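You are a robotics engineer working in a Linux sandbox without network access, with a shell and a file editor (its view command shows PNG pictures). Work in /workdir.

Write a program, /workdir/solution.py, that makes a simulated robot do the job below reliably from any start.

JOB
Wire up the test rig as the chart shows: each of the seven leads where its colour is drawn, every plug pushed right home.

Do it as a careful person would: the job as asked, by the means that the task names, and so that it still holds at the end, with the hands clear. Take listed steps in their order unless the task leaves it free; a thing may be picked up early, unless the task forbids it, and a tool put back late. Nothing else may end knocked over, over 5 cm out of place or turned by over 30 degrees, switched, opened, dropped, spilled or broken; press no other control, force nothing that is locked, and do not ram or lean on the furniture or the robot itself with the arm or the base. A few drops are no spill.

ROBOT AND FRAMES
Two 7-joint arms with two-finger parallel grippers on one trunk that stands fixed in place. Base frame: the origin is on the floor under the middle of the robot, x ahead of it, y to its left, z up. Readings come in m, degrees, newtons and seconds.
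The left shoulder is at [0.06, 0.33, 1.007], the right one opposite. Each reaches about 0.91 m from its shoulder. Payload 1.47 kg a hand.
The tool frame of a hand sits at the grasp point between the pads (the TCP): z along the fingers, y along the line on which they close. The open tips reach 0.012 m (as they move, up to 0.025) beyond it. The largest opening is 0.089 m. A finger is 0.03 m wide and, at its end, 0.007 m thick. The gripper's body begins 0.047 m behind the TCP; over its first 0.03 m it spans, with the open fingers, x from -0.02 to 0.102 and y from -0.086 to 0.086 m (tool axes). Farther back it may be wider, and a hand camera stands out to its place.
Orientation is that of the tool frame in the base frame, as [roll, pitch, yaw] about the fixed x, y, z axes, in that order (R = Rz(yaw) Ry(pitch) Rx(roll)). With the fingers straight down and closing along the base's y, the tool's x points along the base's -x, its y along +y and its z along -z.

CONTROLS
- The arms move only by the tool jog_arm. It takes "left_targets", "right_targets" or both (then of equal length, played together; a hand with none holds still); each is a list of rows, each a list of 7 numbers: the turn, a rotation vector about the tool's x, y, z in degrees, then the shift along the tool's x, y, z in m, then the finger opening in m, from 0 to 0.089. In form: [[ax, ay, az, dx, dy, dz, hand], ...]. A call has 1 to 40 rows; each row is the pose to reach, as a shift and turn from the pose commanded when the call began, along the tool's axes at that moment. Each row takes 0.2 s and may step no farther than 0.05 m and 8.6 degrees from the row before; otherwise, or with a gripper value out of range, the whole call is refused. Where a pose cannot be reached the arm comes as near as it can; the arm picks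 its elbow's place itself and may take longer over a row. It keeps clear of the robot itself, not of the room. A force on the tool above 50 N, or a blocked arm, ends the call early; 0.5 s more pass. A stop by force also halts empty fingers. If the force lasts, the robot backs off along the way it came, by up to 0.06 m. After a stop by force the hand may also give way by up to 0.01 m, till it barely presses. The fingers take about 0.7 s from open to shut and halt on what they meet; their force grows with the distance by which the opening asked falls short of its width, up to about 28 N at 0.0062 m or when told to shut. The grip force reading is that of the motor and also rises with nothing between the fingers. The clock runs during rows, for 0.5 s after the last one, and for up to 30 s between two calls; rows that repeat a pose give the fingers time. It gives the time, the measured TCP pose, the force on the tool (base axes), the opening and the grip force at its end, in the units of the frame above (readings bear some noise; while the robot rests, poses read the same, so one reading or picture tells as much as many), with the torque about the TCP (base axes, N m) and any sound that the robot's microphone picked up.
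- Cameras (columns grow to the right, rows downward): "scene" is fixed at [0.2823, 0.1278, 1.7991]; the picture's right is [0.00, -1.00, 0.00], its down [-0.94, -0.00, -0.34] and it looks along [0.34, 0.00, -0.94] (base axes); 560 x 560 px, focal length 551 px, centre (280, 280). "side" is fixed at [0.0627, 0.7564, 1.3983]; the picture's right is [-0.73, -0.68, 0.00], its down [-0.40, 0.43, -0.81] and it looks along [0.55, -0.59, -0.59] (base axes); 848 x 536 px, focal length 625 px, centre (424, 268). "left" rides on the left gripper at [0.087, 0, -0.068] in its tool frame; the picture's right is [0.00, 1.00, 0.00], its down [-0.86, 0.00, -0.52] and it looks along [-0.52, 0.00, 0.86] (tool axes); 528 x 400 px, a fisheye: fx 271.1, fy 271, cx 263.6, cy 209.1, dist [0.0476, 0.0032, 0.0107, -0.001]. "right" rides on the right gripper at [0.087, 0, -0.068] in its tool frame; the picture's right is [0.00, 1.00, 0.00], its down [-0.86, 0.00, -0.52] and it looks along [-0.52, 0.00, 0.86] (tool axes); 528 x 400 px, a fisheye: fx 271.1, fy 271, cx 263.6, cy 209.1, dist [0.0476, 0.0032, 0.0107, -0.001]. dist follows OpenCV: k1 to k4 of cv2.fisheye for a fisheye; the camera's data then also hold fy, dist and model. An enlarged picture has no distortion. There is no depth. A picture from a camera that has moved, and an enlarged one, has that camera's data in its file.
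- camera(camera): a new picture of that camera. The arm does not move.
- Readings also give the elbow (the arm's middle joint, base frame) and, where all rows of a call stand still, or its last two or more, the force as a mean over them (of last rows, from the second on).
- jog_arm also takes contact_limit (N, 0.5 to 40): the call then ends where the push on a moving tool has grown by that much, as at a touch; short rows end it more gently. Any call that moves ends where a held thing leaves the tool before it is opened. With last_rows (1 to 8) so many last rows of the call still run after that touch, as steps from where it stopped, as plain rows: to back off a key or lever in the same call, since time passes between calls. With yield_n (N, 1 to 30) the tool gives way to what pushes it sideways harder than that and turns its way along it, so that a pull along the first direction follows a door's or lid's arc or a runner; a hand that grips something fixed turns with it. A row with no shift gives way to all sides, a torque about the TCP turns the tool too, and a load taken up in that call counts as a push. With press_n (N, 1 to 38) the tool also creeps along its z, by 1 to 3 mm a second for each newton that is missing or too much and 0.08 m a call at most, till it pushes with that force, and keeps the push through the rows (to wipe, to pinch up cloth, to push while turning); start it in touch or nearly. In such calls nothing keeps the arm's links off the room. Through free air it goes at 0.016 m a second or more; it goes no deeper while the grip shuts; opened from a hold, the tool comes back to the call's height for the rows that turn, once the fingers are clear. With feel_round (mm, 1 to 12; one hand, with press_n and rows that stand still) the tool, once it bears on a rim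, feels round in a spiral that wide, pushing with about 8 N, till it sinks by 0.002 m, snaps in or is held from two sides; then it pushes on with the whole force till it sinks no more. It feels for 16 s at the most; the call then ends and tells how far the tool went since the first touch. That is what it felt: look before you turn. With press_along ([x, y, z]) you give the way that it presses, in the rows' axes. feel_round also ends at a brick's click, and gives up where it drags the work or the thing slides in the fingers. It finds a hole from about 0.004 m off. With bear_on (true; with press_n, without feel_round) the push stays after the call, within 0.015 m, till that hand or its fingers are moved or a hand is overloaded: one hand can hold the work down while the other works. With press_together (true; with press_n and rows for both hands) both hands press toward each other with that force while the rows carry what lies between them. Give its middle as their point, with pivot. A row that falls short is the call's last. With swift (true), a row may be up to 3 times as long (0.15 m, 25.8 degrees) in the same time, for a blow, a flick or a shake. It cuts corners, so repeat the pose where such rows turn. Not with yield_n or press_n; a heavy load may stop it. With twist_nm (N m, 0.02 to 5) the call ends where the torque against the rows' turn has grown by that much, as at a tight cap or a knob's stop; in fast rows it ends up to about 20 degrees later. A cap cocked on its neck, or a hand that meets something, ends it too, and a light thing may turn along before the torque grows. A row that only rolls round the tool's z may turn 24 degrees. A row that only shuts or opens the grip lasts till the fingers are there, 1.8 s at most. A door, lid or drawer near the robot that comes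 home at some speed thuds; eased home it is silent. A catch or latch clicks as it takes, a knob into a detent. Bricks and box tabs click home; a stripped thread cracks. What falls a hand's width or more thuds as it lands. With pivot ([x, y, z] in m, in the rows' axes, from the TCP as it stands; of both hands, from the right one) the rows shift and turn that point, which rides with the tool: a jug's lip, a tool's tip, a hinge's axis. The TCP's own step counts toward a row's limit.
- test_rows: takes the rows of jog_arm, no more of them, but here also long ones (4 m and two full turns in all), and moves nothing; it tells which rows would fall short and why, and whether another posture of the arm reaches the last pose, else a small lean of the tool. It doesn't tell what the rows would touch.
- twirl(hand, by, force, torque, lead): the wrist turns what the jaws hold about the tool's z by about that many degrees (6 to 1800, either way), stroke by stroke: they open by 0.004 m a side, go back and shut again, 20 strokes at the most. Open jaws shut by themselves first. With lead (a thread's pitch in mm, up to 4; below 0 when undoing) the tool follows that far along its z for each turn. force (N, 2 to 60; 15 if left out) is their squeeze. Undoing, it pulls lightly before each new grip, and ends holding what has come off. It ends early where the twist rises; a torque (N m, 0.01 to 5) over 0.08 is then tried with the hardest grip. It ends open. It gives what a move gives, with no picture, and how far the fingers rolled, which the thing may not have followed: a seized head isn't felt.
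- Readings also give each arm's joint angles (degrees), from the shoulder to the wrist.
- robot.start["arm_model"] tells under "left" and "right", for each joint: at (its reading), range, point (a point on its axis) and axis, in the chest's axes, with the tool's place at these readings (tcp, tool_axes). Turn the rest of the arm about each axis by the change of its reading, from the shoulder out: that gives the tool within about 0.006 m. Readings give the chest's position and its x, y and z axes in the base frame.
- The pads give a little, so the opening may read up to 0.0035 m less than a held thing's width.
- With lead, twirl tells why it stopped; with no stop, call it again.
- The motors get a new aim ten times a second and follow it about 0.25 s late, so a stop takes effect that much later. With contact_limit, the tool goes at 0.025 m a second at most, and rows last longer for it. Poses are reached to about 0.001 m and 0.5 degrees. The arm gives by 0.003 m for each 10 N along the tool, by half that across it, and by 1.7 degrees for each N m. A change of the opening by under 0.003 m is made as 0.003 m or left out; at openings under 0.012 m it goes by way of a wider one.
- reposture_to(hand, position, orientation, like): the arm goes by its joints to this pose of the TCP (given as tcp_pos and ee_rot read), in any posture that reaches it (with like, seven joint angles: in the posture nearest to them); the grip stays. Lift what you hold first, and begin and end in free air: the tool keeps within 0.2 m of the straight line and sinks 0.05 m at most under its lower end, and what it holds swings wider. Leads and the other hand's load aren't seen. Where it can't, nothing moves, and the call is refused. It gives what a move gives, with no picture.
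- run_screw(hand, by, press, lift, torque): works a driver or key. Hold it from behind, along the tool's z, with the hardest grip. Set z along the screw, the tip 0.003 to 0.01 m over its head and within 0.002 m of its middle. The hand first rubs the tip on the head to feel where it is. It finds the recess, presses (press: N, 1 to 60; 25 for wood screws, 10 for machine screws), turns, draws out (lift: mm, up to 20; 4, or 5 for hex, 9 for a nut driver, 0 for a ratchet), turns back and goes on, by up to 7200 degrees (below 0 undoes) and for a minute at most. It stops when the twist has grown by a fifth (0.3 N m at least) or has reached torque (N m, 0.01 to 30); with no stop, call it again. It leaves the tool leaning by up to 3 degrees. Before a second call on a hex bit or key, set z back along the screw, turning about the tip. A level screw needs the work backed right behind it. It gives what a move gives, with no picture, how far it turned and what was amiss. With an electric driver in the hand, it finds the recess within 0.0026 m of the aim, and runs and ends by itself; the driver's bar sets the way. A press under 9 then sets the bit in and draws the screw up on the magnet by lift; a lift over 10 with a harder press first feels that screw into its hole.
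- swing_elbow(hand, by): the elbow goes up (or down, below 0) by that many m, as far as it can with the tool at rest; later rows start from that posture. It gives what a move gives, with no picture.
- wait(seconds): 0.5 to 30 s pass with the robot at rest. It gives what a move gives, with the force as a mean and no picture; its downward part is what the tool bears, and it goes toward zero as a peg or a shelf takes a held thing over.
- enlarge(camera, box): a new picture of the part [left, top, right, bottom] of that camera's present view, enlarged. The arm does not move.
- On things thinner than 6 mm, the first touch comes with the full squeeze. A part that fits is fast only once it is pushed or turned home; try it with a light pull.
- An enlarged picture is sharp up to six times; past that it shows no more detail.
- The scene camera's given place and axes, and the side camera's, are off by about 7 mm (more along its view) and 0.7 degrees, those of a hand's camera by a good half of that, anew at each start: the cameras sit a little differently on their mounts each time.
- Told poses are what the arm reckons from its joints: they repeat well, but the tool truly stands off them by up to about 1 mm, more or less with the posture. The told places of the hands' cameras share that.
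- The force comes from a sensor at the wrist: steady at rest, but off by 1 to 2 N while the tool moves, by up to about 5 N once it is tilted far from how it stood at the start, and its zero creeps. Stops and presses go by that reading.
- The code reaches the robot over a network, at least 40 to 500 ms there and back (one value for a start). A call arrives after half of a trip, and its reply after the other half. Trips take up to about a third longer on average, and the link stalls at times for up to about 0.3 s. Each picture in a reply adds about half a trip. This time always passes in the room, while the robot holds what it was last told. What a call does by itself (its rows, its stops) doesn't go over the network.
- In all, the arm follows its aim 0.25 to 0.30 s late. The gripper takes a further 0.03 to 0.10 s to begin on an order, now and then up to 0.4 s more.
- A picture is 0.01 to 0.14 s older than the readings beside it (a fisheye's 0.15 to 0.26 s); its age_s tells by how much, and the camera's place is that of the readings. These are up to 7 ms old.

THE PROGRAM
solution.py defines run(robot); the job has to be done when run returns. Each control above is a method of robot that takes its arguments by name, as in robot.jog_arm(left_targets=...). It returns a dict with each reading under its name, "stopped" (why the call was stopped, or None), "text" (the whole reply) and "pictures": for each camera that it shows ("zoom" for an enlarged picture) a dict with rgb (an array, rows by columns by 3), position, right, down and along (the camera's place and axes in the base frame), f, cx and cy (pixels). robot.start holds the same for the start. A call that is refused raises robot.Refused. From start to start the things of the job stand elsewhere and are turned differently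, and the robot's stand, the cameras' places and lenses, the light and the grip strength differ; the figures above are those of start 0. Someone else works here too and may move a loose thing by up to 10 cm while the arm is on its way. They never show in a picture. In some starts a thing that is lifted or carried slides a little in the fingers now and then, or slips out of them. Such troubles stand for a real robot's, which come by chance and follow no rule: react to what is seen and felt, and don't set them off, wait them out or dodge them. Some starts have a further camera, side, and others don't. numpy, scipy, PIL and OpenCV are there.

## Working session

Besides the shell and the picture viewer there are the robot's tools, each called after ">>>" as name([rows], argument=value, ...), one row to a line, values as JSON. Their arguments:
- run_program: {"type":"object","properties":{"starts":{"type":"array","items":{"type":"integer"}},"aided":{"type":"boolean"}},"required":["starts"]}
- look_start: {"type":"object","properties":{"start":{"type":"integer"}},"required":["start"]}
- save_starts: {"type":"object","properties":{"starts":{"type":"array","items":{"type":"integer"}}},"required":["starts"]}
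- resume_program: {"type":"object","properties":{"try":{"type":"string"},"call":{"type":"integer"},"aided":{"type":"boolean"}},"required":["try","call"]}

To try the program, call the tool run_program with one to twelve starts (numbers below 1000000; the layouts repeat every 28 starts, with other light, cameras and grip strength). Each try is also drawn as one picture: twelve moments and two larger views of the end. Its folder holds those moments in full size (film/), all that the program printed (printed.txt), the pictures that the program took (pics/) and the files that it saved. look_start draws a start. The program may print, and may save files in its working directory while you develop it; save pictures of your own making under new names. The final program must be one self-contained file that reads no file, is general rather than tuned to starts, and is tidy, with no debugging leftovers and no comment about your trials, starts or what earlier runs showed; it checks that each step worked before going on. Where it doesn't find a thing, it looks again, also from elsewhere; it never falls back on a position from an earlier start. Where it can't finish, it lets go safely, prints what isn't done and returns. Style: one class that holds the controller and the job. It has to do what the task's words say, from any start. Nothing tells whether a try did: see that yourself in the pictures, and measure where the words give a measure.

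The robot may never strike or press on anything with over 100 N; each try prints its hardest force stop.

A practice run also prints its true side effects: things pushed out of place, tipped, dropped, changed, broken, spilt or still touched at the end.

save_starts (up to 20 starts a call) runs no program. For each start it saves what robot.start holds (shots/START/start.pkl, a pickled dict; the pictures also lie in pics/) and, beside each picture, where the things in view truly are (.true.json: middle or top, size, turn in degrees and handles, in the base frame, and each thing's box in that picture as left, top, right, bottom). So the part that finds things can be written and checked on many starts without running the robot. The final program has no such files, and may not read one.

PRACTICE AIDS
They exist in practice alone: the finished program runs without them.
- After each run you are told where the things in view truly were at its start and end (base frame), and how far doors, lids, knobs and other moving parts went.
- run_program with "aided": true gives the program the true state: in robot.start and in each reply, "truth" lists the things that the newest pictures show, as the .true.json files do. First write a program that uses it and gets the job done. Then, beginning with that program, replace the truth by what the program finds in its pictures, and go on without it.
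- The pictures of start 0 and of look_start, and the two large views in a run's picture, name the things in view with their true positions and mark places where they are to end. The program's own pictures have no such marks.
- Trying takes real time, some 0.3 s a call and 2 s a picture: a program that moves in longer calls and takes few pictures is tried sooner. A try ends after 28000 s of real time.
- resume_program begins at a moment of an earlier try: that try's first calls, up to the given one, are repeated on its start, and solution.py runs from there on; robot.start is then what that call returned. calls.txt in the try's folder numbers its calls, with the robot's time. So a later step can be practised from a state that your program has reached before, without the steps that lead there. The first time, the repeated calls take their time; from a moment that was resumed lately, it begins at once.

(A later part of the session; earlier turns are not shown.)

```bash
cd /workdir && ls && ls dev tmp | head -120 && wc -l dev/main.py dev/dbg.py
```

```text
dev
pics
runs
shots
solution.py
start0
tmp
dev:
base.py
dbg.py
dbg_v3.py
e1.py
e2.py
e3.py
e4.py
e5.py
e6.py
e7.py
main.py
main_v1.py
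main_v2.py
main_v3.py
mkexp.py
x1.py
x10.py
x11.py
x12.py
x13.py
x2.py
x3.py
x4.py
x5.py
x6.py
x7.py
x8.py
x9.py

tmp:
a.png
a1.py
a10.py
a11.py
a12.py
a13.py
a2.py
a3.py
a4.py
a5.py
a6.py
a7.py
a8.py
a9.py
b.png
e1.py
ed.py
ev.sh
g1.py
hist.py
hv.py
ik2.py
ikt.py
lg.sh
lib.py
lt.py
m.png
m0.png
m1.png
m2.png
m3.png
mk.py
mo.py
mont.py
obs.pkl
ov.py
pk.py
pl.py
r1.py
rigf.py
rigs.pkl
t1.py
t10.py
t11.py
t12.py
t2.py
t3.py
t4.py
t5.py
t6.py
t7.py
t8.py
t9.py
tri.py
 1109 dev/main.py
  103 dev/dbg.py
 1212 total
```

```bash
cd /workdir && sed -n 1,420p dev/main.py
```

```text
"""Wires up the test rig: each plug is found, gripped at a slant and pushed home in its socket.

Everything is planned in the rig's frame: its origin lies on the table under the jig's + socket,
x points away from the robot, y to its left and z up. A pose of a hand is [x, y, z, yaw, lean,
roll] in m and degrees. Its point is the toe, the corner of the fingertips on the camera's side.
At yaw 0 the camera is on the side away from the robot, and a positive lean tips the fingers away
from the robot. A lying plug has the yaw of the hand that grips it with the camera over its cable.
"""
from collections import Counter
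from functools import lru_cache
from itertools import product

import cv2
import numpy as np
from scipy import ndimage
from scipy.optimize import least_squares
from scipy.spatial.transform import Rotation

# The chart: colour, the hand that does it, and the sockets in the order in which they are filled.
LEADS = [
    ("black", "left", ("jig -", "supply -")),
    ("red", "left", ("supply +", "meter A")),
    ("yellow", "left", ("jig +", "meter COM")),
    ("grey", "left", ("supply 12V", "hub 12V")),
    ("white", "right", ("jig DATA", "hub 1")),
    ("green", "right", ("hub 2", "purple phone")),
    ("blue", "right", ("hub 3", "pink phone")),
]
# Faces that carry sockets: x from, x to, y from, y to, height, colour.
FACES = {
    "jig": (-0.072, 0.030, -0.069, 0.065, 0.037, (95, 98, 108)),
    "hub": (-0.050, 0.010, -0.249, -0.102, 0.0355, (165, 168, 176)),
    "supply": (0.083, 0.212, -0.045, 0.065, 0.0708, (190, 187, 175)),
    "meter": (0.083, 0.212, -0.136, -0.054, 0.0448, (195, 105, 35)),
    "pink": (0.107, 0.116, -0.221, -0.156, 0.1495, (200, 130, 150)),
    "purple": (0.180, 0.189, -0.241, -0.176, 0.1497, (100, 65, 150)),
}
# Sockets: face, x, y, kind of plug.
SOCKETS = {
    "jig -": ("jig", 0.0, 0.0432, "banana"),
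    "jig +": ("jig", 0.0, 0.0, "banana"),
    "jig DATA": ("jig", 0.0, -0.0442, "C"),
    "hub 12V": ("hub", -0.0238, -0.1224, "barrel"),
    "hub 1": ("hub", -0.0238, -0.1586, "A"),
    "hub 2": ("hub", -0.0238, -0.1936, "A"),
    "hub 3": ("hub", -0.0238, -0.2288, "A"),
    "supply +": ("supply", 0.1005, 0.0463, "banana"),
    "supply -": ("supply", 0.1005, 0.0111, "banana"),
    "supply 12V": ("supply", 0.1005, -0.0240, "barrel"),
    "meter A": ("meter", 0.1005, -0.0752, "banana"),
    "meter COM": ("meter", 0.1005, -0.1134, "banana"),
    "pink phone": ("pink", 0.1116, -0.1885, "C"),
    "purple phone": ("purple", 0.1848, -0.2085, "C"),
}
RED_RINGS = ("jig +", "supply +", "meter A")
# The table, and the rest of the rig (board, circuit, knobs, phone stands), as x, x, y, y, height.
TABLE = (-0.149, 0.5, -0.9, 0.408, 0.0)
FITTINGS = [
    (-0.083, 0.218, -0.258, 0.071, 0.010),
    (-0.064, -0.024, -0.058, 0.056, 0.045),
    (0.135, 0.167, -0.030, 0.052, 0.090),
    (0.135, 0.165, -0.110, -0.080, 0.060),
    (0.097, 0.126, -0.228, -0.149, 0.052),
    (0.170, 0.199, -0.248, -0.169, 0.052),
]
# The room that belongs to the neighbouring work places.
NEIGHBOURS = [
    (-0.11, 0.5, -0.9, -0.607, 0.05),
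    (0.13, 0.5, -0.9, -0.607, 0.28),
    (-0.02, 0.5, 0.42, 0.7, 0.04),
]
# Plugs as they lie: width, height and length of the body, and length of the metal tip.
PLUGS = {
    "banana": (0.012, 0.012, 0.032, 0.016),
    "barrel": (0.012, 0.012, 0.028, 0.010),
    "A": (0.017, 0.009, 0.027, 0.008),
    "C": (0.013, 0.008, 0.024, 0.006),
    "A on edge": (0.009, 0.017, 0.027, 0.008),
    "C on edge": (0.008, 0.013, 0.024, 0.006),
}
# The width and height of their metal tips.
TIPS = {"banana": (0.004, 0.004), "barrel": (0.0055, 0.0055), "A": (0.012, 0.0045), "C": (0.0083, 0.0026)}
# Colours against the table's, as logarithms of red over green and of blue over green.
TINTS = {"red": (1.12, 0.0), "yellow": (0.12, -1.21), "green": (-0.84, -0.49), "blue": (-0.57, 0.75)}
SIDE = {"left": 1, "right": -1}
OTHER = {"left": "right", "right": "left"}
TABLE_HEIGHT = 0.75
MIDDLE = -0.095  # of the rig, in y
CELL = 0.002
OPEN = 0.089
SLANT = 30.0  # of the fingers from upright, when they grip a lying plug to push it in
TOE = np.array([0.015, 0.0, 0.025])  # in the tool frame
CAMERA = np.array([0.087, 0.0, -0.068])
CAMERA_AXES = np.array([[0.0, 1.0, 0.0], [-0.856, 0.0, -0.517], [-0.517, 0.0, 0.856]])
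UP = np.array([0.0, 0.0, 1.0])


def heading(yaw):
    """Where the tip of a lying plug points, and the direction across it."""
    cos, sin = np.cos(np.radians(yaw)), np.sin(np.radians(yaw))
    return np.array([-cos, -sin, 0.0]), np.array([-sin, cos, 0.0])


def attitude(pose):
    turn = Rotation.from_euler("ZXY", [pose[3], pose[5], -pose[4]], degrees=True)
    return turn.as_matrix() * [1, -1, -1]


def raised(pose, by):
    return pose + np.array([0, 0, by, 0, 0, 0])


def wrapped(angle):
    return (angle + 180) % 360 - 180


def mesh(x0, x1, y0, y1, step):
    xs = x0 + step * np.arange(round((x1 - x0) / step) + 1)
    ys = y0 + step * np.arange(round((y1 - y0) / step) + 1)
    return np.meshgrid(xs, ys, indexing="ij")


def points(x, y, z):
    return np.stack(np.broadcast_arrays(x, y, z), -1)


def project(picture, where):
    """Pixels at which a picture shows points."""
    seen = (np.asarray(where) - picture["position"]) @ picture["axes"].T
    if picture.get("model") == "fisheye":
        radius = np.maximum(np.hypot(seen[..., 0], seen[..., 1]), 1e-9)
        angle = np.arctan2(radius, seen[..., 2])
        scale = angle * np.polyval([*picture["dist"][::-1], 1], angle ** 2) / radius
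    else:
        scale = 1 / np.maximum(seen[..., 2], 1e-6)
    focal = picture["f"], picture.get("fy", picture["f"])
    return seen[..., :2] * scale[..., None] * focal + (picture["cx"], picture["cy"])


def sample(picture, where):
    """A picture's colours at a grid of points; black where it does not show them."""
    pixels = np.clip(project(picture, where), -9, 9999).astype(np.float32)
    return cv2.remap(picture["rgb"], pixels, None, cv2.INTER_LINEAR).astype(np.float32)


def shades(rgb):
    """Brightness, red over green and blue over green, as logarithms."""
    logs = np.log(rgb + 6)
    return points(logs.mean(-1), logs[..., 0] - logs[..., 1], logs[..., 2] - logs[..., 1])


def ramp(value, low, high):
    return np.clip((value - low) / (high - low), 0, 1)


class Wiring:
    """The controller of both arms, and the job."""

    def __init__(self, robot):
        self.robot = robot
        self.state = dict(robot.start)
        self.lens = {hand: robot.start["pictures"][hand] for hand in SIDE}
        self.joints = {hand: np.array(robot.start["arm_model"][hand]["point"]) for hand in SIDE}
        self.origin, self.axes = np.array([0.55, 0.13, TABLE_HEIGHT]), np.eye(3)
        self.mount = {hand: np.zeros(6) for hand in SIDE}
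        self.gap = {hand: OPEN for hand in SIDE}
        self.sockets = {name: np.array([x, y, FACES[face][4]])
                        for name, (face, x, y, _) in SOCKETS.items()}
        self.filled = {}  # socket: the pose in which a hand grips the plug that stands in it
        self.snapped = False
        self.yaw = {hand: -180.0 * side for hand, side in SIDE.items()}
        self.map_room()

    # ---------------------------------------------------------------- the room

    def map_room(self):
        """Height maps of what a plug can lie on, and of what a hand has to stay above."""
        x, y = self.cells = mesh(-0.4, 0.5, -0.9, 0.7, CELL)

        def heights(boxes):
            return np.max([np.where((x >= x0) & (x <= x1) & (y >= y0) & (y <= y1), top, -0.5)
                           for x0, x1, y0, y1, top, *_ in boxes], axis=0)

        self.ground = heights([TABLE, *FITTINGS, *FACES.values()])
        chart = np.where((y > -0.2) & (x > 0.195), np.minimum((x - 0.195) * 1.8, 0.27), -0.5)
        solid = np.max([self.ground, heights(NEIGHBOURS), chart], axis=0)
        self.solid = ndimage.maximum_filter(solid, 3)

    def height(self, table, x, y):
        rows = np.clip(np.rint((x + 0.4) / CELL).astype(int), 0, table.shape[0] - 1)
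        columns = np.clip(np.rint((y + 0.9) / CELL).astype(int), 0, table.shape[1] - 1)
        return table[rows, columns]

    def obstacles(self, cables=False):
        """The height map with the plugs that stand in the rig, and the arches of their cables."""
        x, y = self.cells
        table = self.solid
        for name in self.filled:
            place = self.sockets[name]
            distance = np.hypot(x - place[0], y - place[1])
            above = np.minimum(0.08, 0.11 - distance) if cables else np.where(distance < 0.011, 0.045, -1)
            table = np.maximum(table, place[2] + above)
        return table

    @staticmethod
    def hand_boxes(gap):
        """The hand as boxes along the tool's axes, from its toe; the fingers come first."""
        half = gap / 2
        boxes = np.reshape([(-0.015, 0.015, half, half + 0.007, -0.045, 0.025),
                            (-0.010, 0.010, half + 0.007, half + 0.014, -0.045, 0.017),
                            (-0.010, 0.010, 0.03, 0.053 + 0.75 * half, -0.065, -0.028),
                            (-0.030, 0.030, 0.0, 0.054, -0.100, -0.047),
                            (-0.038, 0.038, 0.0, 0.054, -0.160, -0.100),
                            (-0.058, -0.030, 0.0, 0.020, -0.122, -0.080),
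                            (0.074, 0.102, 0.0, 0.014, -0.095, -0.061),
                            (-0.050, 0.050, 0.0, 0.050, -0.290, -0.170)], (-1, 3, 2))
        return [box * [[1], [side], [1]] - TOE[:, None] for box in boxes for side in (1, -1)]

    @classmethod
    @lru_cache
    def outline(cls, gap, boxes=None, spacing=0.014):
        """Points on the hand, or on its first boxes."""
        cloud = []
        for box in cls.hand_boxes(gap)[:boxes]:
            axes = [np.linspace(a, b, 2 + int(abs(b - a) / spacing)) for a, b in box]
            cloud += [p for p in product(*axes) if any(v in (a[0], a[-1]) for v, a in zip(p, axes))]
        return np.array(cloud)

    def clearance(self, pose, outline, table):
        """How far the hand stays above a height map."""
        x, y, z = (outline @ attitude(pose).T + pose[:3]).T
        return (z - self.height(table, x, y)).min()

    # ---------------------------------------------------------------- moving

    def call(self, name, **arguments):
        reply = getattr(self.robot, name)(**arguments)
        self.state.update(reply)
        self.snapped |= "snap" in reply["text"]
        return reply

    def tool(self, pose):
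        """The TCP and the tool's axes in the base frame."""
        axes = self.axes @ attitude(pose)
        return self.origin + self.axes @ pose[:3] - axes @ TOE, axes

    def pose(self, hand):
        """The pose that a hand reports."""
        axes = Rotation.from_euler("xyz", self.state[hand + "_ee_rot"], degrees=True).as_matrix()
        toe = (np.array(self.state[hand + "_tcp_pos"]) + axes @ TOE - self.origin) @ self.axes
        turn = Rotation.from_matrix(self.axes.T @ axes * [1, -1, -1])
        yaw, roll, pitch = turn.as_euler("ZXY", degrees=True)
        return np.array([*toe, self.yaw[hand] + wrapped(yaw - self.yaw[hand]), -pitch, roll])

    def steps(self, hand, way, step, turn):
        poses = [self.pose(hand)]
        for pose in way:
            change = pose - poses[-1]
            count = max(np.linalg.norm(change[:3]) / step, np.linalg.norm(change[3:]) / turn)
            poses += list(np.linspace(poses[-1], pose, int(np.ceil(count - 1e-6)) + 1)[1:])
        return poses[1:] or poses

    def rows(self, hand, poses, gaps=None):
        place, axes = self.tool(self.pose(hand))
        rows, last = [], np.zeros(3)
        for pose, gap in zip(poses, gaps or [self.gap[hand]] * len(poses)):
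            there, turned = self.tool(pose)
            turn = Rotation.from_matrix(axes.T @ turned).as_rotvec(degrees=True)
            if np.linalg.norm(turn - last) > 180:
                turn = turn - 360 * turn / np.linalg.norm(turn)
            rows.append([float(v) for v in (*turn, *(there - place) @ axes, gap)])
            last = turn
        return {hand + "_targets": rows}

    def move(self, hand, *way, gap=None, step=0.04, **options):
        """Moves through poses; returns why it stopped short, or None."""
        if gap is not None:
            self.gap[hand] = gap
        poses = self.steps(hand, way, step, 7.0)
        while poses:
            part, poses = poses[:39], poses[39:]
            rows = self.rows(hand, part + part[-1:])
            self.yaw[hand] = (self.pose(hand)[3] + part[-1][3]) / 2
            stopped = self.call("jog_arm", **rows, **options)["stopped"]
            self.yaw[hand] = self.pose(hand)[3]
            if stopped:
                return stopped
        return None

    def go(self, hand, *way, **options):
        """A move through free air, which has to arrive."""
        for part in (way, way[-1:]):
            stopped = self.move(hand, *part, **options)
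            miss = self.pose(hand) - way[-1]
            if stopped:
                break
            if np.linalg.norm(miss[:3]) < 0.003 and np.linalg.norm(miss[3:]) < 2.5:
                return
        raise RuntimeError(f"the {hand} hand did not arrive ({stopped or 'out of reach'})")

    def fingers(self, hand, gap):
        """Opens or shuts the fingers where they are; returns the opening reached."""
        self.gap[hand] = gap = min(gap, OPEN)
        self.call("jog_arm", **{hand + "_targets": [[0, 0, 0, 0, 0, 0, gap]] * 2})
        return self.state[hand + "_finger_gap"]

    def in_reach(self, hand, pose, spare=0.025):
        """A quick guess whether the arm is long enough and its wrist turns far enough."""
        shoulder, _, _, elbow, wrist, _, flange = self.joints[hand]
        upper, fore = np.linalg.norm(elbow - shoulder), np.linalg.norm(wrist - elbow)
        offset = np.linalg.norm((flange - wrist)[:2])
        place, axes = self.tool(pose)
        way = place - 0.247 * axes[:, 2] - shoulder - self.state["chest position"]
        along = way @ axes[:, 2]
        span = np.hypot(along, np.linalg.norm(way - along * axes[:, 2]) - offset)
        if not 0.12 < span < upper + fore - spare:
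            return False
        swing = np.degrees(np.arccos((fore ** 2 + span ** 2 - upper ** 2) / (2 * fore * span)))
        turn = SIDE[hand] * (pose[3] - np.degrees(np.arctan2(way[1], way[0])))
        return -185 - 0.7 * swing < turn < 110

    def can_follow(self, hand, way):
        """Asks the robot whether the arm can follow these poses from where it is."""
        poses = self.steps(hand, way, 0.25, 40.0)[:40]
        try:
            reply = self.robot.test_rows(**self.rows(hand, poses))
        except self.robot.Refused:
            return False
        return "fall short" not in reply["text"]

    def route(self, hand, start, end, gap):
        """Poses that lead from one pose to another, within reach and high over what lies between."""
        table, outline = self.obstacles(cables=True), self.outline(gap)
        for lean in (-90, 0, 20, 40):
            tops = [np.array([*pose[:2], 0, pose[3], max(pose[4], lean), pose[5]]) for pose in (start, end)]
            needed = 0.045 - min(self.clearance(pose, outline, table) for pose in np.linspace(*tops, 15))
            tops[0][2], tops[1][2] = max(needed, start[2]), max(needed, end[2])
            if all(self.in_reach(hand, pose, 0.015) for pose in np.linspace(*tops, 5)):
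                break
        up, down = (raised(pose, min(top[2] - pose[2], 0.05)) for pose, top in zip((start, end), tops))
        return [up, *tops, down, end]

    def travel(self, hand, end, gap=OPEN):
        way = self.route(hand, self.pose(hand), end, max(gap, self.gap[hand]))
        if self.pose(hand)[2] < 0.05 and gap != self.gap[hand]:
            self.go(hand, way.pop(0))
        self.go(hand, *way, gap=gap)

    def station(self, ahead, aside, height, yaw, lean):
        """A pose that far ahead of the robot and that far to the left of the rig's middle."""
        return np.array([ahead - self.origin[0], MIDDLE + aside, height, yaw, lean, 0])

    def rest(self, hand):
        """Takes the arm aside, into a posture with the elbow out and far from the joints' ends."""
        side, here = SIDE[hand], self.pose(hand)
        pose = self.station(0.33, 0.47 * side - self.origin[1] - MIDDLE, 0.3, -90 * side, 0)
        if here[2] < 0.28:
            ways = [self.route(hand, here, pose, OPEN)]
            ways += [[here + [ahead, 0, rise, 0, lean, 0], np.array([*here[:2], 0.3, here[3], 0, 0])]
                     for ahead, rise, lean in product((0, 0.04, -0.04), (0.08, 0.03), (0, -20, 20))]
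            self.move(hand, *next((way for way in ways if self.can_follow(hand, way)), ways[0]))
        place, axes = self.tool(pose)
        self.call("reposture_to", hand=hand, position=place.tolist(),
                  orientation=Rotation.from_matrix(axes).as_euler("xyz", degrees=True).tolist(),
                  like=[-60, 30, 60, 120, -50, 60, -50])
        self.yaw[hand] = pose[3]

    def touch_down(self, hand, pose, lowest=-0.003):
        """Lowers the hand over a pose till it meets something; returns how far above it that is."""
        fast = np.arange(self.pose(hand)[2] - pose[2], 0.007, -0.004)[1:]
        heights = [*fast, *np.arange(0.007, lowest, -0.0015), lowest]
        self.move(hand, *[raised(pose, height) for height in heights], contact_limit=3)
        return self.pose(hand)[2] - pose[2]

    # ---------------------------------------------------------------- looking

    def photograph(self, hand, about=None, radius=None):
        """A picture from a hand's camera, enlarged round a point if one is given."""
        if about is None:
            picture = self.call("camera", camera=hand)["pictures"][hand]
        else:
            pose = self.pose(hand)
            lens = dict(self.lens[hand], position=pose[:3] + attitude(pose) @ (CAMERA - TOE),
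                        axes=CAMERA_AXES @ attitude(pose).T)
            size = np.array(lens["rgb"].shape[1::-1])
            half = min(lens["f"] * np.arctan(radius / np.linalg.norm(about - lens["position"])),
                       size[1] / 2)
            middle = np.clip(project(lens, about), half, size - half)
            box = [int(v) for v in (*middle - half, *middle + half)]
            picture = self.call("enlarge", camera=hand, box=box)["pictures"]["zoom"]
        return dict(picture, hand=hand, pose=self.pose(hand), gap=self.state[hand + "_finger_gap"])

    def placed(self, picture, mount=None):
        """A picture with its camera's true place and axes in the rig's frame."""
        mount = self.mount[picture["hand"]] if mount is None else mount
        axes = np.array([picture["right"], picture["down"], picture["along"]])
        position = (picture["position"] + mount[:3] @ axes - self.origin) @ self.axes
        axes = Rotation.from_rotvec(mount[3:]).as_matrix() @ axes @ self.axes
        return dict(picture, position=position, axes=axes)

    def aim(self, hand, target, height, yaws, leans=(18, 8, -4, -16, -28)):
        """Brings the camera that high over a point's level, to see it past the fingers."""
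        table, outline = self.obstacles(cables=True), self.outline(OPEN)
        ray = np.array([-np.sin(np.radians(20)), 0, np.cos(np.radians(20))])
        poses = []
        for lean, yaw, more in sorted(product(leans, yaws, (0, 0.05, 0.1)), key=lambda choice: (
                abs(choice[0] - leans[0]) + abs(choice[1] - yaws[0]) / 5 + 250 * choice[2])):
            pose = np.array([0, 0, 0, yaw, lean, 0.0])
            sight = attitude(pose) @ ray
            pose[:3] = target + sight * (height + more) / sight[2] - attitude(pose) @ (CAMERA - TOE)
            if self.in_reach(hand, pose) and self.clearance(pose, outline, table) > 0.015:
                poses.append(pose)
        for index, pose in enumerate(poses[:2] + poses[:12:2]):
            if index == 2:
                self.rest(hand)
            if self.can_follow(hand, self.route(hand, self.pose(hand), pose, OPEN)):
                self.travel(hand, pose)
                return True
        return False
```

```bash
cd /workdir && sed -n 420,800p dev/main.py
```

```text
    # ---------------------------------------------------------------- finding the rig

    @staticmethod
    def drawing(face, x, y):
        """What a face of the rig looks like at a grid of points."""
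        x0, x1, y0, y1, _, colour = FACES[face]
        dark, metal, red, wood = (38, 38, 40), (150, 150, 150), (190, 45, 40), (140, 105, 60)
        image = np.full(x.shape + (3,), wood, np.float32)
        image[(x > x0) & (x < x1) & (y > y0) & (y < y1)] = colour
        for name, (owner, sx, sy, kind) in SOCKETS.items():
            if owner != face:
                continue
            radius = np.hypot(x - sx, y - sy)
            if kind == "banana":
                image[(radius > 0.005) & (radius < 0.00875)] = red if name in RED_RINGS else dark
                image[radius < 0.0023] = dark
            elif kind == "barrel":
                image[radius < 0.0035] = dark
            else:
                deep, wide = (0.0027, 0.0065) if kind == "A" else (0.0017, 0.0046)
                beyond = np.maximum(abs(x - sx) - deep, abs(y - sy) - wide)
                image[beyond < 0.0008] = metal
                image[beyond < 0] = dark
        return image

    def guess_rig(self, pictures):
        """Moves the frame to where the faces match these pictures best."""
        step, reach, best = 0.003, 75, (-np.inf,)
        weights = np.float32([0.12, 1, 1])
        for yaw in range(-16, 17, 4):
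            turn = Rotation.from_euler("z", yaw, degrees=True).as_matrix()
            score = 0
            for face, picture in product(("jig", "hub", "supply", "meter"), pictures):
                x0, x1, y0, y1, top, _ = FACES[face]
                x, y = mesh(x0 - 0.012, x1 + 0.012, y0 - 0.012, y1 + 0.012, step)
                pattern = cv2.GaussianBlur(shades(self.drawing(face, x, y)) * weights, (0, 0), 0.8)
                x, y = mesh(x[0, 0] - reach * step, x[-1, 0] + reach * step,
                            y[0, 0] - reach * step, y[0, -1] + reach * step, step)
                image = shades(sample(self.placed(picture), points(x, y, top) @ turn.T)) * weights
                match = cv2.matchTemplate(image, pattern, cv2.TM_CCOEFF_NORMED)
                score = score + cv2.dilate(match, np.ones((3, 3)))
            if score.max() > best[0]:
                best = score.max(), np.unravel_index(score.argmax(), score.shape), turn
        _, cell, turn = best
        self.axes = self.axes @ turn
        self.origin = self.origin + self.axes @ [*(np.array(cell) - reach) * step, 0]

    def spot_socket(self, picture, name, reach):
        """The pixel at which a socket shows within reach of its expected place, or None."""
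        face, sx, sy, _ = SOCKETS[name]
        step = 0.00025
        deep = 0.004 if "phone" in name else 0.011
        pattern = self.drawing(face, *mesh(sx - deep, sx + deep, sy - 0.011, sy + 0.011, step))
        x, y = mesh(-deep - reach, deep + reach, -0.011 - reach, 0.011 + reach, step)
        match = cv2.matchTemplate(sample(picture, points(x, y, 0) + self.sockets[name]),
                                  cv2.GaussianBlur(pattern, (0, 0), 2), cv2.TM_CCOEFF_NORMED)
        if match.max() < 0.7:
            return None
        shift = np.array(np.unravel_index(match.argmax(), match.shape)) * step - reach
        return project(picture, self.sockets[name] + [*shift, 0])

    def fit_rig(self, pictures, reach):
        """Fits the rig's place and the cameras' mounts to the sockets; tells if they agree."""
        sightings = []
        for picture in pictures:
            placed = self.placed(picture)
            pixels = {name: self.spot_socket(placed, name, reach) for name in SOCKETS}
            pixels = {name: pixel for name, pixel in pixels.items() if pixel is not None}
            if len(pixels) >= 3:
                sightings.append((picture, np.array([self.sockets[name] for name in pixels]),
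                                  np.array(list(pixels.values()))))
        if not sightings:
            return False
        origin, axes = self.origin, self.axes

        def misses(values):
            self.origin = origin + values[:3]
            self.axes = axes @ Rotation.from_rotvec(values[3] * UP).as_matrix()
            self.mount = {"left": values[4:10], "right": values[10:]}
            errors = [(project(self.placed(picture), places) - pixels).ravel() / picture["f"] / 0.002
                      for picture, places, pixels in sightings]
            priors = values[4:] / np.tile([0.002] * 3 + [0.004] * 3, 2)
            level = np.full(30, (self.origin[2] - TABLE_HEIGHT) / 0.0015)
            return np.concatenate([*errors, priors, level])

        guess = np.concatenate([np.zeros(4), self.mount["left"], self.mount["right"]])
        errors = misses(least_squares(misses, guess, loss="soft_l1", x_scale=0.001).x)
        counts = [sum(len(places) for picture, places, _ in sightings if picture["hand"] == hand)
                  for hand in {picture["hand"] for picture in pictures}]
        return min(counts) >= 15 and np.median(abs(errors)) < 1.2

    def survey(self):
        """Finds the rig and calibrates both hand cameras on it."""
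        first = [dict(self.lens[hand], hand=hand) for hand in SIDE]
        for hand in SIDE:
            self.rest(hand)
        middle = np.array([0.06, -0.09, 0.05])
        self.guess_rig(first)
        for attempt in range(3):
            pictures = []
            for hand, side in SIDE.items():
                way = self.origin + middle - self.joints[hand][0]
                bearing = np.degrees(np.arctan2(way[1], way[0])) * side
                for yaw, leans in ((-165, (-16, -28)), (-150, (12, 2, -8, -20, -35)), (-110, (8, -4, -16, -28)),
                                   (-75, (-12, -24)), (-35, (18, 8, 30, 42)), (10, (45, 55))):
                    yaws = [side * (bearing + yaw + 12 * attempt + more) for more in (0, 15, -15)]
                    if self.aim(hand, middle, 0.31, yaws, leans):
                        pictures.append(self.photograph(hand, middle, 0.19))
                self.rest(hand)
            if attempt:
                self.guess_rig(pictures)
            if [self.fit_rig(pictures, reach) for reach in (0.014, 0.006, 0.003)][-1]:
                return
            self.mount = {hand: np.zeros(6) for hand in SIDE}
        raise RuntimeError("the rig was not found")

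    # ---------------------------------------------------------------- finding plugs

    def hidden(self, eye, where, pose, gap):
        """Which of these points the fingers of a hand in that pose hide from an eye."""
        axes = attitude(pose)
        rays = ((where - eye) @ axes).astype(np.float32) + 1e-9
        eye, hidden = (eye - pose[:3]) @ axes, False
        for box in self.hand_boxes(gap)[:6]:
            one, other = ((side - eye).astype(np.float32) / rays for side in box.T)
            enter, leave = np.minimum(one, other).max(-1), np.maximum(one, other).min(-1)
            hidden = hidden | (np.maximum(enter, 0) < np.minimum(leave, 1))
        return hidden

    def view(self, picture, middle, radius, step):
        """A grid on the ground, and how much each point of it looks like each lead's colour."""
        picture = self.placed(picture)
        x, y = mesh(middle[0] - radius, middle[0] + radius, middle[1] - radius, middle[1] + radius, step)
        ground = self.height(self.ground, x, y)
        where = points(x, y, np.maximum(ground, 0) + 0.008)
        rgb = sample(picture, where)
        shade = shades(rgb)
        shade[..., 1:] = cv2.GaussianBlur(shade[..., 1:], (0, 0), 1.0)
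        shown = (rgb.sum(-1) > 0) & (ground >= 0) & (self.height(self.solid, x, y) < ground + 0.05)
        shown &= ~self.hidden(picture["position"], where, picture["pose"], picture["gap"])
        sight = picture["position"] - where
        for rise in np.arange(0.002, 0.15, 0.006):
            back = sight[..., :2] * rise / sight[..., 2:]
            shown &= self.height(self.ground, x + back[..., 0], y + back[..., 1]) < where[..., 2] + rise
        bare = shown & (ground == 0) & (shade[..., 0] > np.percentile(shade[..., 0], 90) - 0.9)
        table = np.median(shade[bare if bare.sum() > 100 else slice(None)].reshape(-1, 3), axis=0)
        bare &= abs(shade - table)[..., 1:].max(-1) < 0.3
        skip = round(0.004 / step)
        coarse = np.where(bare[..., None], shade, table)[::skip, ::skip]
        shade -= cv2.resize(ndimage.median_filter(coarse, (13, 13, 1), mode="reflect"), x.shape[::-1])
        light, tint = shade[..., 0], shade[..., 1:]
        strength, coolness = np.linalg.norm(tint, axis=-1), tint[..., 1] - tint[..., 0]
        maps = {}
        for colour, wanted in TINTS.items():
            share = tint @ wanted / np.dot(wanted, wanted)
            agreement = share * np.linalg.norm(wanted) / (strength + 1e-6)
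            maps[colour] = ramp(share, 0.25, 0.6) * ramp(agreement, 0.82, 0.92)
        plain = ramp(strength, 0.32, 0.22) * (ground < 0.02)
        maps["black"] = plain * ramp(light, -0.35, -0.7) * ramp(coolness, -0.01, 0.07)
        maps["white"] = plain * ramp(light, 0.08, 0.24)
        maps["grey"] = (plain * ramp(coolness, 0.045, 0.12)
                        * ramp(light, -0.75, -0.55) * ramp(light, 0.25, 0.12))
        return dict(x=x, y=y, step=step,
                    maps={colour: (like * shown).astype(np.float32) for colour, like in maps.items()})

    @staticmethod
    @lru_cache(None)
    def plug_pattern(kind, yaw, step):
        """Weights that reward a plug's body and tail, and punish its colour all round it."""
        width, _, length, tip = PLUGS[kind]
        grid = points(*mesh(-0.04, 0.04, -0.04, 0.04, step), 0)
        along, across = (grid @ direction for direction in heading(yaw))
        across, end, side = abs(across), length / 2, width / 2

        def patch(back, front, inner, outer):
            inside = (ramp(along - back, -step / 2, step / 2) * ramp(front - along, -step / 2, step / 2)
                      * ramp(outer - across, -step / 2, step / 2) * (across >= inner))
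            return inside / inside.sum()

        return (patch(-end, end, 0, side)
                - 0.6 * patch(-end, end, side + 0.0005, side + 0.004)
                - 0.25 * patch(end, end + 0.004, 0, side + 0.002)
                - 0.2 * patch(-end - 0.005, -end, 0.004, side + 0.002)
                + 0.25 * patch(-end - 0.016, -end, 0, 0.002)
                - 0.2 * patch(end + tip, end + tip + 0.008, 0, 0.004)).astype(np.float32)

    def detect(self, view, colour, kinds, yaws):
        """The loose plugs of a colour that a view shows, best first."""
        x, y, like = view["x"], view["y"], view["maps"][colour]
        best = np.full(like.shape, -np.inf)
        choice = np.zeros(like.shape, int)
        choices = list(product(kinds, yaws))
        for index, (kind, yaw) in enumerate(choices):
            score = cv2.filter2D(like, -1, self.plug_pattern(kind, yaw, view["step"]),
                                 borderType=cv2.BORDER_CONSTANT)
            choice[score > best] = index
            best = np.maximum(best, score)
        for name in self.filled:
            best[np.hypot(x - self.sockets[name][0], y - self.sockets[name][1]) < 0.02] = -np.inf
        plugs = []
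        while len(plugs) < 5 and best.max() > 0.45:
            cell = np.unravel_index(best.argmax(), best.shape)
            kind, yaw = choices[choice[cell]]
            place = np.array([x[cell], y[cell], max(self.height(self.ground, x[cell], y[cell]), 0)])
            plugs.append(dict(colour=colour, kind=kind, place=place, yaw=yaw, score=best[cell], view=view))
            along, across = ((points(x, y, 0) - place) @ way for way in heading(yaw))
            best[(along > -0.032) & (along < 0.025) & (abs(across) < 0.011)] = -np.inf
        return plugs

    def find_plugs(self, hand, colour, kinds, wanted):
        """Searches the hand's side of the table, then looks at the likeliest plugs from close by.

        Returns the wide view, and the plugs of the wanted kind that a close view shows.
        """
        side, first = SIDE[hand], None
        shapes = [shape for shape in PLUGS if shape.split()[0] in kinds]
        for x, y, yaw in ((0.02, 0.32, -60), (0.05, 0.19, -100), (0.03, 0.03, -30), (0.1, 0.38, 0)):
            target = np.array([x, MIDDLE + side * y, 0])
            if not self.aim(hand, target, 0.33, [side * (yaw + more) for more in (0, 30, -30)]):
                continue
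            wide = self.view(self.photograph(hand), target, 0.24, 0.001)
            first = first or wide
            guesses = self.detect(wide, colour, shapes, range(0, 360, 10))
            guesses.sort(key=lambda plug: 0.3 * (plug["place"][2] > 0.02) - plug["score"]
                         - 0.15 * (plug["kind"] == wanted))
            doubtful = []
            for guess in guesses[:3]:
                plugs = [plug for plug in self.look_closely(hand, shapes, guess)
                         if plug["kind"] == wanted or plug["kind"].endswith("on edge")]
                if plugs and plugs[0]["score"] > 0.85:
                    return first, [plug for plug in plugs if plug["score"] > 0.85]
                doubtful += [plug for plug in plugs if plug["score"] > 0.68]
            if doubtful:
                return first, [max(doubtful, key=lambda plug: plug["score"])]
        return first, []

    def look_closely(self, hand, shapes, guess):
        """The plugs that a close picture shows round the place of a guessed one."""
        side, place = SIDE[hand], guess["place"]
        yaw = np.clip(side * self.hand_yaw(hand, guess["yaw"]), -120, 40)
        if not self.aim(hand, place, 0.2, [side * (yaw + more) for more in (0, -25, 25, -55, 55)]):
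            return []
        view = self.view(self.photograph(hand, place, 0.085), place, 0.08, 0.0005)
        return [plug for plug in self.detect(view, guess["colour"], shapes, range(0, 360, 4))
                if np.linalg.norm(plug["place"] - place) < 0.05]

    @staticmethod
    def lookup(view, image, spots):
        rows, columns = (np.rint((spots[..., axis] - view[name][0, 0]) / view["step"]).astype(int)
                         .clip(0, len(image) - 1) for axis, name in enumerate("xy"))
        return image[rows, columns]

    def litter(self, view, plug):
        """How high cables and plugs, other than this plug, lie at each point of a view."""
        def disc(size):
            return cv2.getStructuringElement(cv2.MORPH_ELLIPSE, (round(size / view["step"] / 2) * 2 + 1,) * 2)

        width, _, length = PLUGS[plug["kind"]][:3]
        along, across = (abs((points(view["x"], view["y"], 0) - plug["place"]) @ way)
                         for way in heading(plug["yaw"]))
        beyond = np.maximum(along - length / 2, across - width / 2)
        own = view["maps"][plug["colour"]] > 0.5
        others = (np.max(list(view["maps"].values()), axis=0) > 0.5) & ~own
        own, others = (cv2.morphologyEx(mask.astype(np.uint8), cv2.MORPH_OPEN, disc(0.002))
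                       for mask in (own & (beyond > 0.0015), others))
        thick = cv2.morphologyEx(own | others, cv2.MORPH_OPEN, disc(0.0075))
        crossing = cv2.dilate(others * (beyond < -0.002), disc(0.026)) & others
        return np.maximum((thick | crossing) * 0.012, (own | others) * 0.0045)

    def clutter(self, view, litter, place, yaw, kind):
        """The mean height of the litter in the room that the fingers need round a lying plug."""
        width, _, length, tip = PLUGS[kind]
        along, across = mesh(-length / 2 - 0.015, length / 2 + tip, -width / 2 - 0.015,
                             width / 2 + 0.015, 0.002)
        forward, sideways = heading(yaw)
        spots = place + along[..., None] * forward + across[..., None] * sideways
        return (self.lookup(view, litter, spots) * ((along > -length / 2) | (abs(across) > 0.007))).mean()

    # ---------------------------------------------------------------- moving a plug that lies badly

    @staticmethod
    def hand_yaw(hand, yaw):
        """The same direction as a yaw within the range of a hand."""
        return SIDE[hand] * ((SIDE[hand] * yaw + 240) % 360 - 240)

    def fits(self, hand, pose, gap, table):
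        """Whether the hand can come down into a pose."""
        return (self.in_reach(hand, pose) and self.in_reach(hand, raised(pose, 0.06))
                and self.clearance(raised(pose, 0.002), self.outline(gap), table) > 0)

    def rests_on(self, plug, litter, pose, gap):
        """How far above a pose the fingers would come to rest on litter, and how much they meet."""
        spots = self.outline(gap, 4, 0.003) @ attitude(pose).T + pose[:3]
        depths = self.lookup(plug["view"], litter, spots) + plug["place"][2] - spots[:, 2]
        return max(depths.max(), 0), (depths > 0.001).sum()

    def steep_grips(self, hand, plug):
        """Costs, poses and openings with which the hand can take a plug from above."""
        width, thickness = PLUGS[plug["kind"]][:2]
        forward, sideways = heading(plug["yaw"])
        table, litter, grips = self.obstacles(), self.litter(plug["view"], plug), []
        for flip, (lean, ahead), roll, shift, (room, aside) in product(
                (0, 180), ((-20, 0.007), (-8, 0.013), (8, 0.017), (20, 0.021), (35, 0.023)),
                (0, -10, 10, -20, 20), (0, 0.007, -0.007),
                ((0.01, 0), (0.01, 0.0025), (0.01, -0.0025), (0.005, 0))):
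            yaw, gap = self.hand_yaw(hand, plug["yaw"] + flip), width + room
            place = plug["place"] + shift * forward + aside * sideways - ahead * heading(yaw)[0]
            pose = np.array([*place, yaw, lean, roll])
            pose[2] -= (self.outline(gap) @ attitude(pose)[2]).min()
            height, amount = self.rests_on(plug, litter, pose, gap)
            higher = height + ((gap + width) / 2 + 0.007) * np.sin(np.radians(abs(roll)))
            if higher < thickness - 0.003 and self.fits(hand, pose, gap, table):
                caught = self.rests_on(plug, litter, pose, width + 0.003)[1]
                grips.append((flip / 300 + abs(lean) / 80 + abs(roll) / 10 + abs(shift) * 70
                              + abs(aside) * 100 + (0.01 - room) * 100 + height * 200
                              + np.sqrt(amount + caught) / 5, pose, gap))
        return sorted(grips, key=lambda grip: grip[0])

    def free_places(self, hand, plug, wide, tether):
        """Costs, places and turns by which a plug would come to lie in the open."""
        side, kind, places = SIDE[hand], plug["kind"], []
        litter = self.litter(wide, plug)
        litter[(wide["maps"][plug["colour"]] > 0.5) & (litter < 0.01)] *= 0.3
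        for x, y, turn in product(np.arange(-0.105, 0.06, 0.015), np.arange(0.205, 0.47, 0.015),
                                  (0, -30, 30, -60, 60)):
            place, yaw = np.array([x, MIDDLE + side * y, 0]), plug["yaw"] + turn
            way, tail = place - plug["place"], place - 0.05 * heading(yaw)[0]
            if np.linalg.norm(way) > 0.025:
                places.append((abs(turn) / 60 + np.linalg.norm(way) * 4 + max(-way @ heading(yaw)[0], 0) * 8
                               + 5000 * self.clutter(wide, litter, place, yaw, kind)
                               + ramp(y, 0.25, 0.2) + 0.4 * ramp(x, -0.085, -0.105) + ramp(x, 0, 0.1)
                               + 15 * max(np.linalg.norm(tail - tether) - 0.24, 0), place, turn))
        table, good = self.obstacles(), []
        for cost, place, turn in sorted(places, key=lambda choice: choice[0]):
            slants = [self.slant_pose(hand, dict(plug, place=place, yaw=plug["yaw"] + turn + more), 0.028)
                      for more in (0, -15, 15)]
            if len(good) < 30 and all(self.fits(hand, slant, 0.03, table) for slant in slants):
                good.append((cost, place, turn))
        return good

    def shift(self, hand, plug, wide, tether):
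        """Carries a plug to a free place; False if the hand has no way to do so."""
        width, thickness = PLUGS[plug["kind"]][:2]
        table, plans = self.obstacles(), []
        for (cost, grip, gap), (more, place, turn) in product(
                self.steep_grips(hand, plug)[:20], self.free_places(hand, plug, wide, tether)):
            spin = Rotation.from_euler("z", turn, degrees=True)
            put = np.array([*place + spin.apply(grip[:3] - plug["place"]), grip[3] + turn, *grip[4:]])
            if self.fits(hand, put, gap, table):
                plans.append((cost + more, grip, gap, put, plug["yaw"] + turn))
        plans.sort(key=lambda plan: plan[0])
        for _, grip, gap, put, yaw in plans[:2] + plans[2::max(len(plans) // 8, 1)]:
            if self.can_follow(hand, [raised(grip, 0.06), grip, raised(put, 0.04), put]):
                break
        else:
            return False
        met = self.reach_for(hand, grip, gap, thickness - 0.003)
        if self.fingers(hand, 0) < 0.0025:
            raise RuntimeError("the fingers shut on nothing")
        lead_in = raised(put, 0.02 + met) - [*0.03 * heading(yaw)[0], 0, 0, 0]
        lift = max(0.025 - self.clearance(pose, self.outline(width), table) + pose[2]
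                   for pose in np.linspace(grip, lead_in, 15))
        self.go(hand, *[raised(pose, lift - pose[2]) for pose in (grip, lead_in)], lead_in,
                raised(put, 0.012 + met), step=0.03)
        self.touch_down(hand, put)
        self.let_go(hand)
        return True

    def nudge(self, hand, plug):
        """Drags a plug with the shut fingers on its back: away from a wall, or over onto its flat.

        False if the hand has no way to do so.
        """
        kind, place = plug["kind"], plug["place"]
        forward, sideways = heading(plug["yaw"])
        table, litter, ways, drags = self.obstacles(), self.litter(plug["view"], plug), [], []
        body = np.array([along * forward + across * sideways
                         for along in (-0.012, 0.012, 0.028) for across in (-0.002, 0.002)])
        for angle in (-90, 90) if kind.endswith("on edge") else range(-120, 121, 30):
            way = 0.035 * heading(plug["yaw"] + angle)[0]
```

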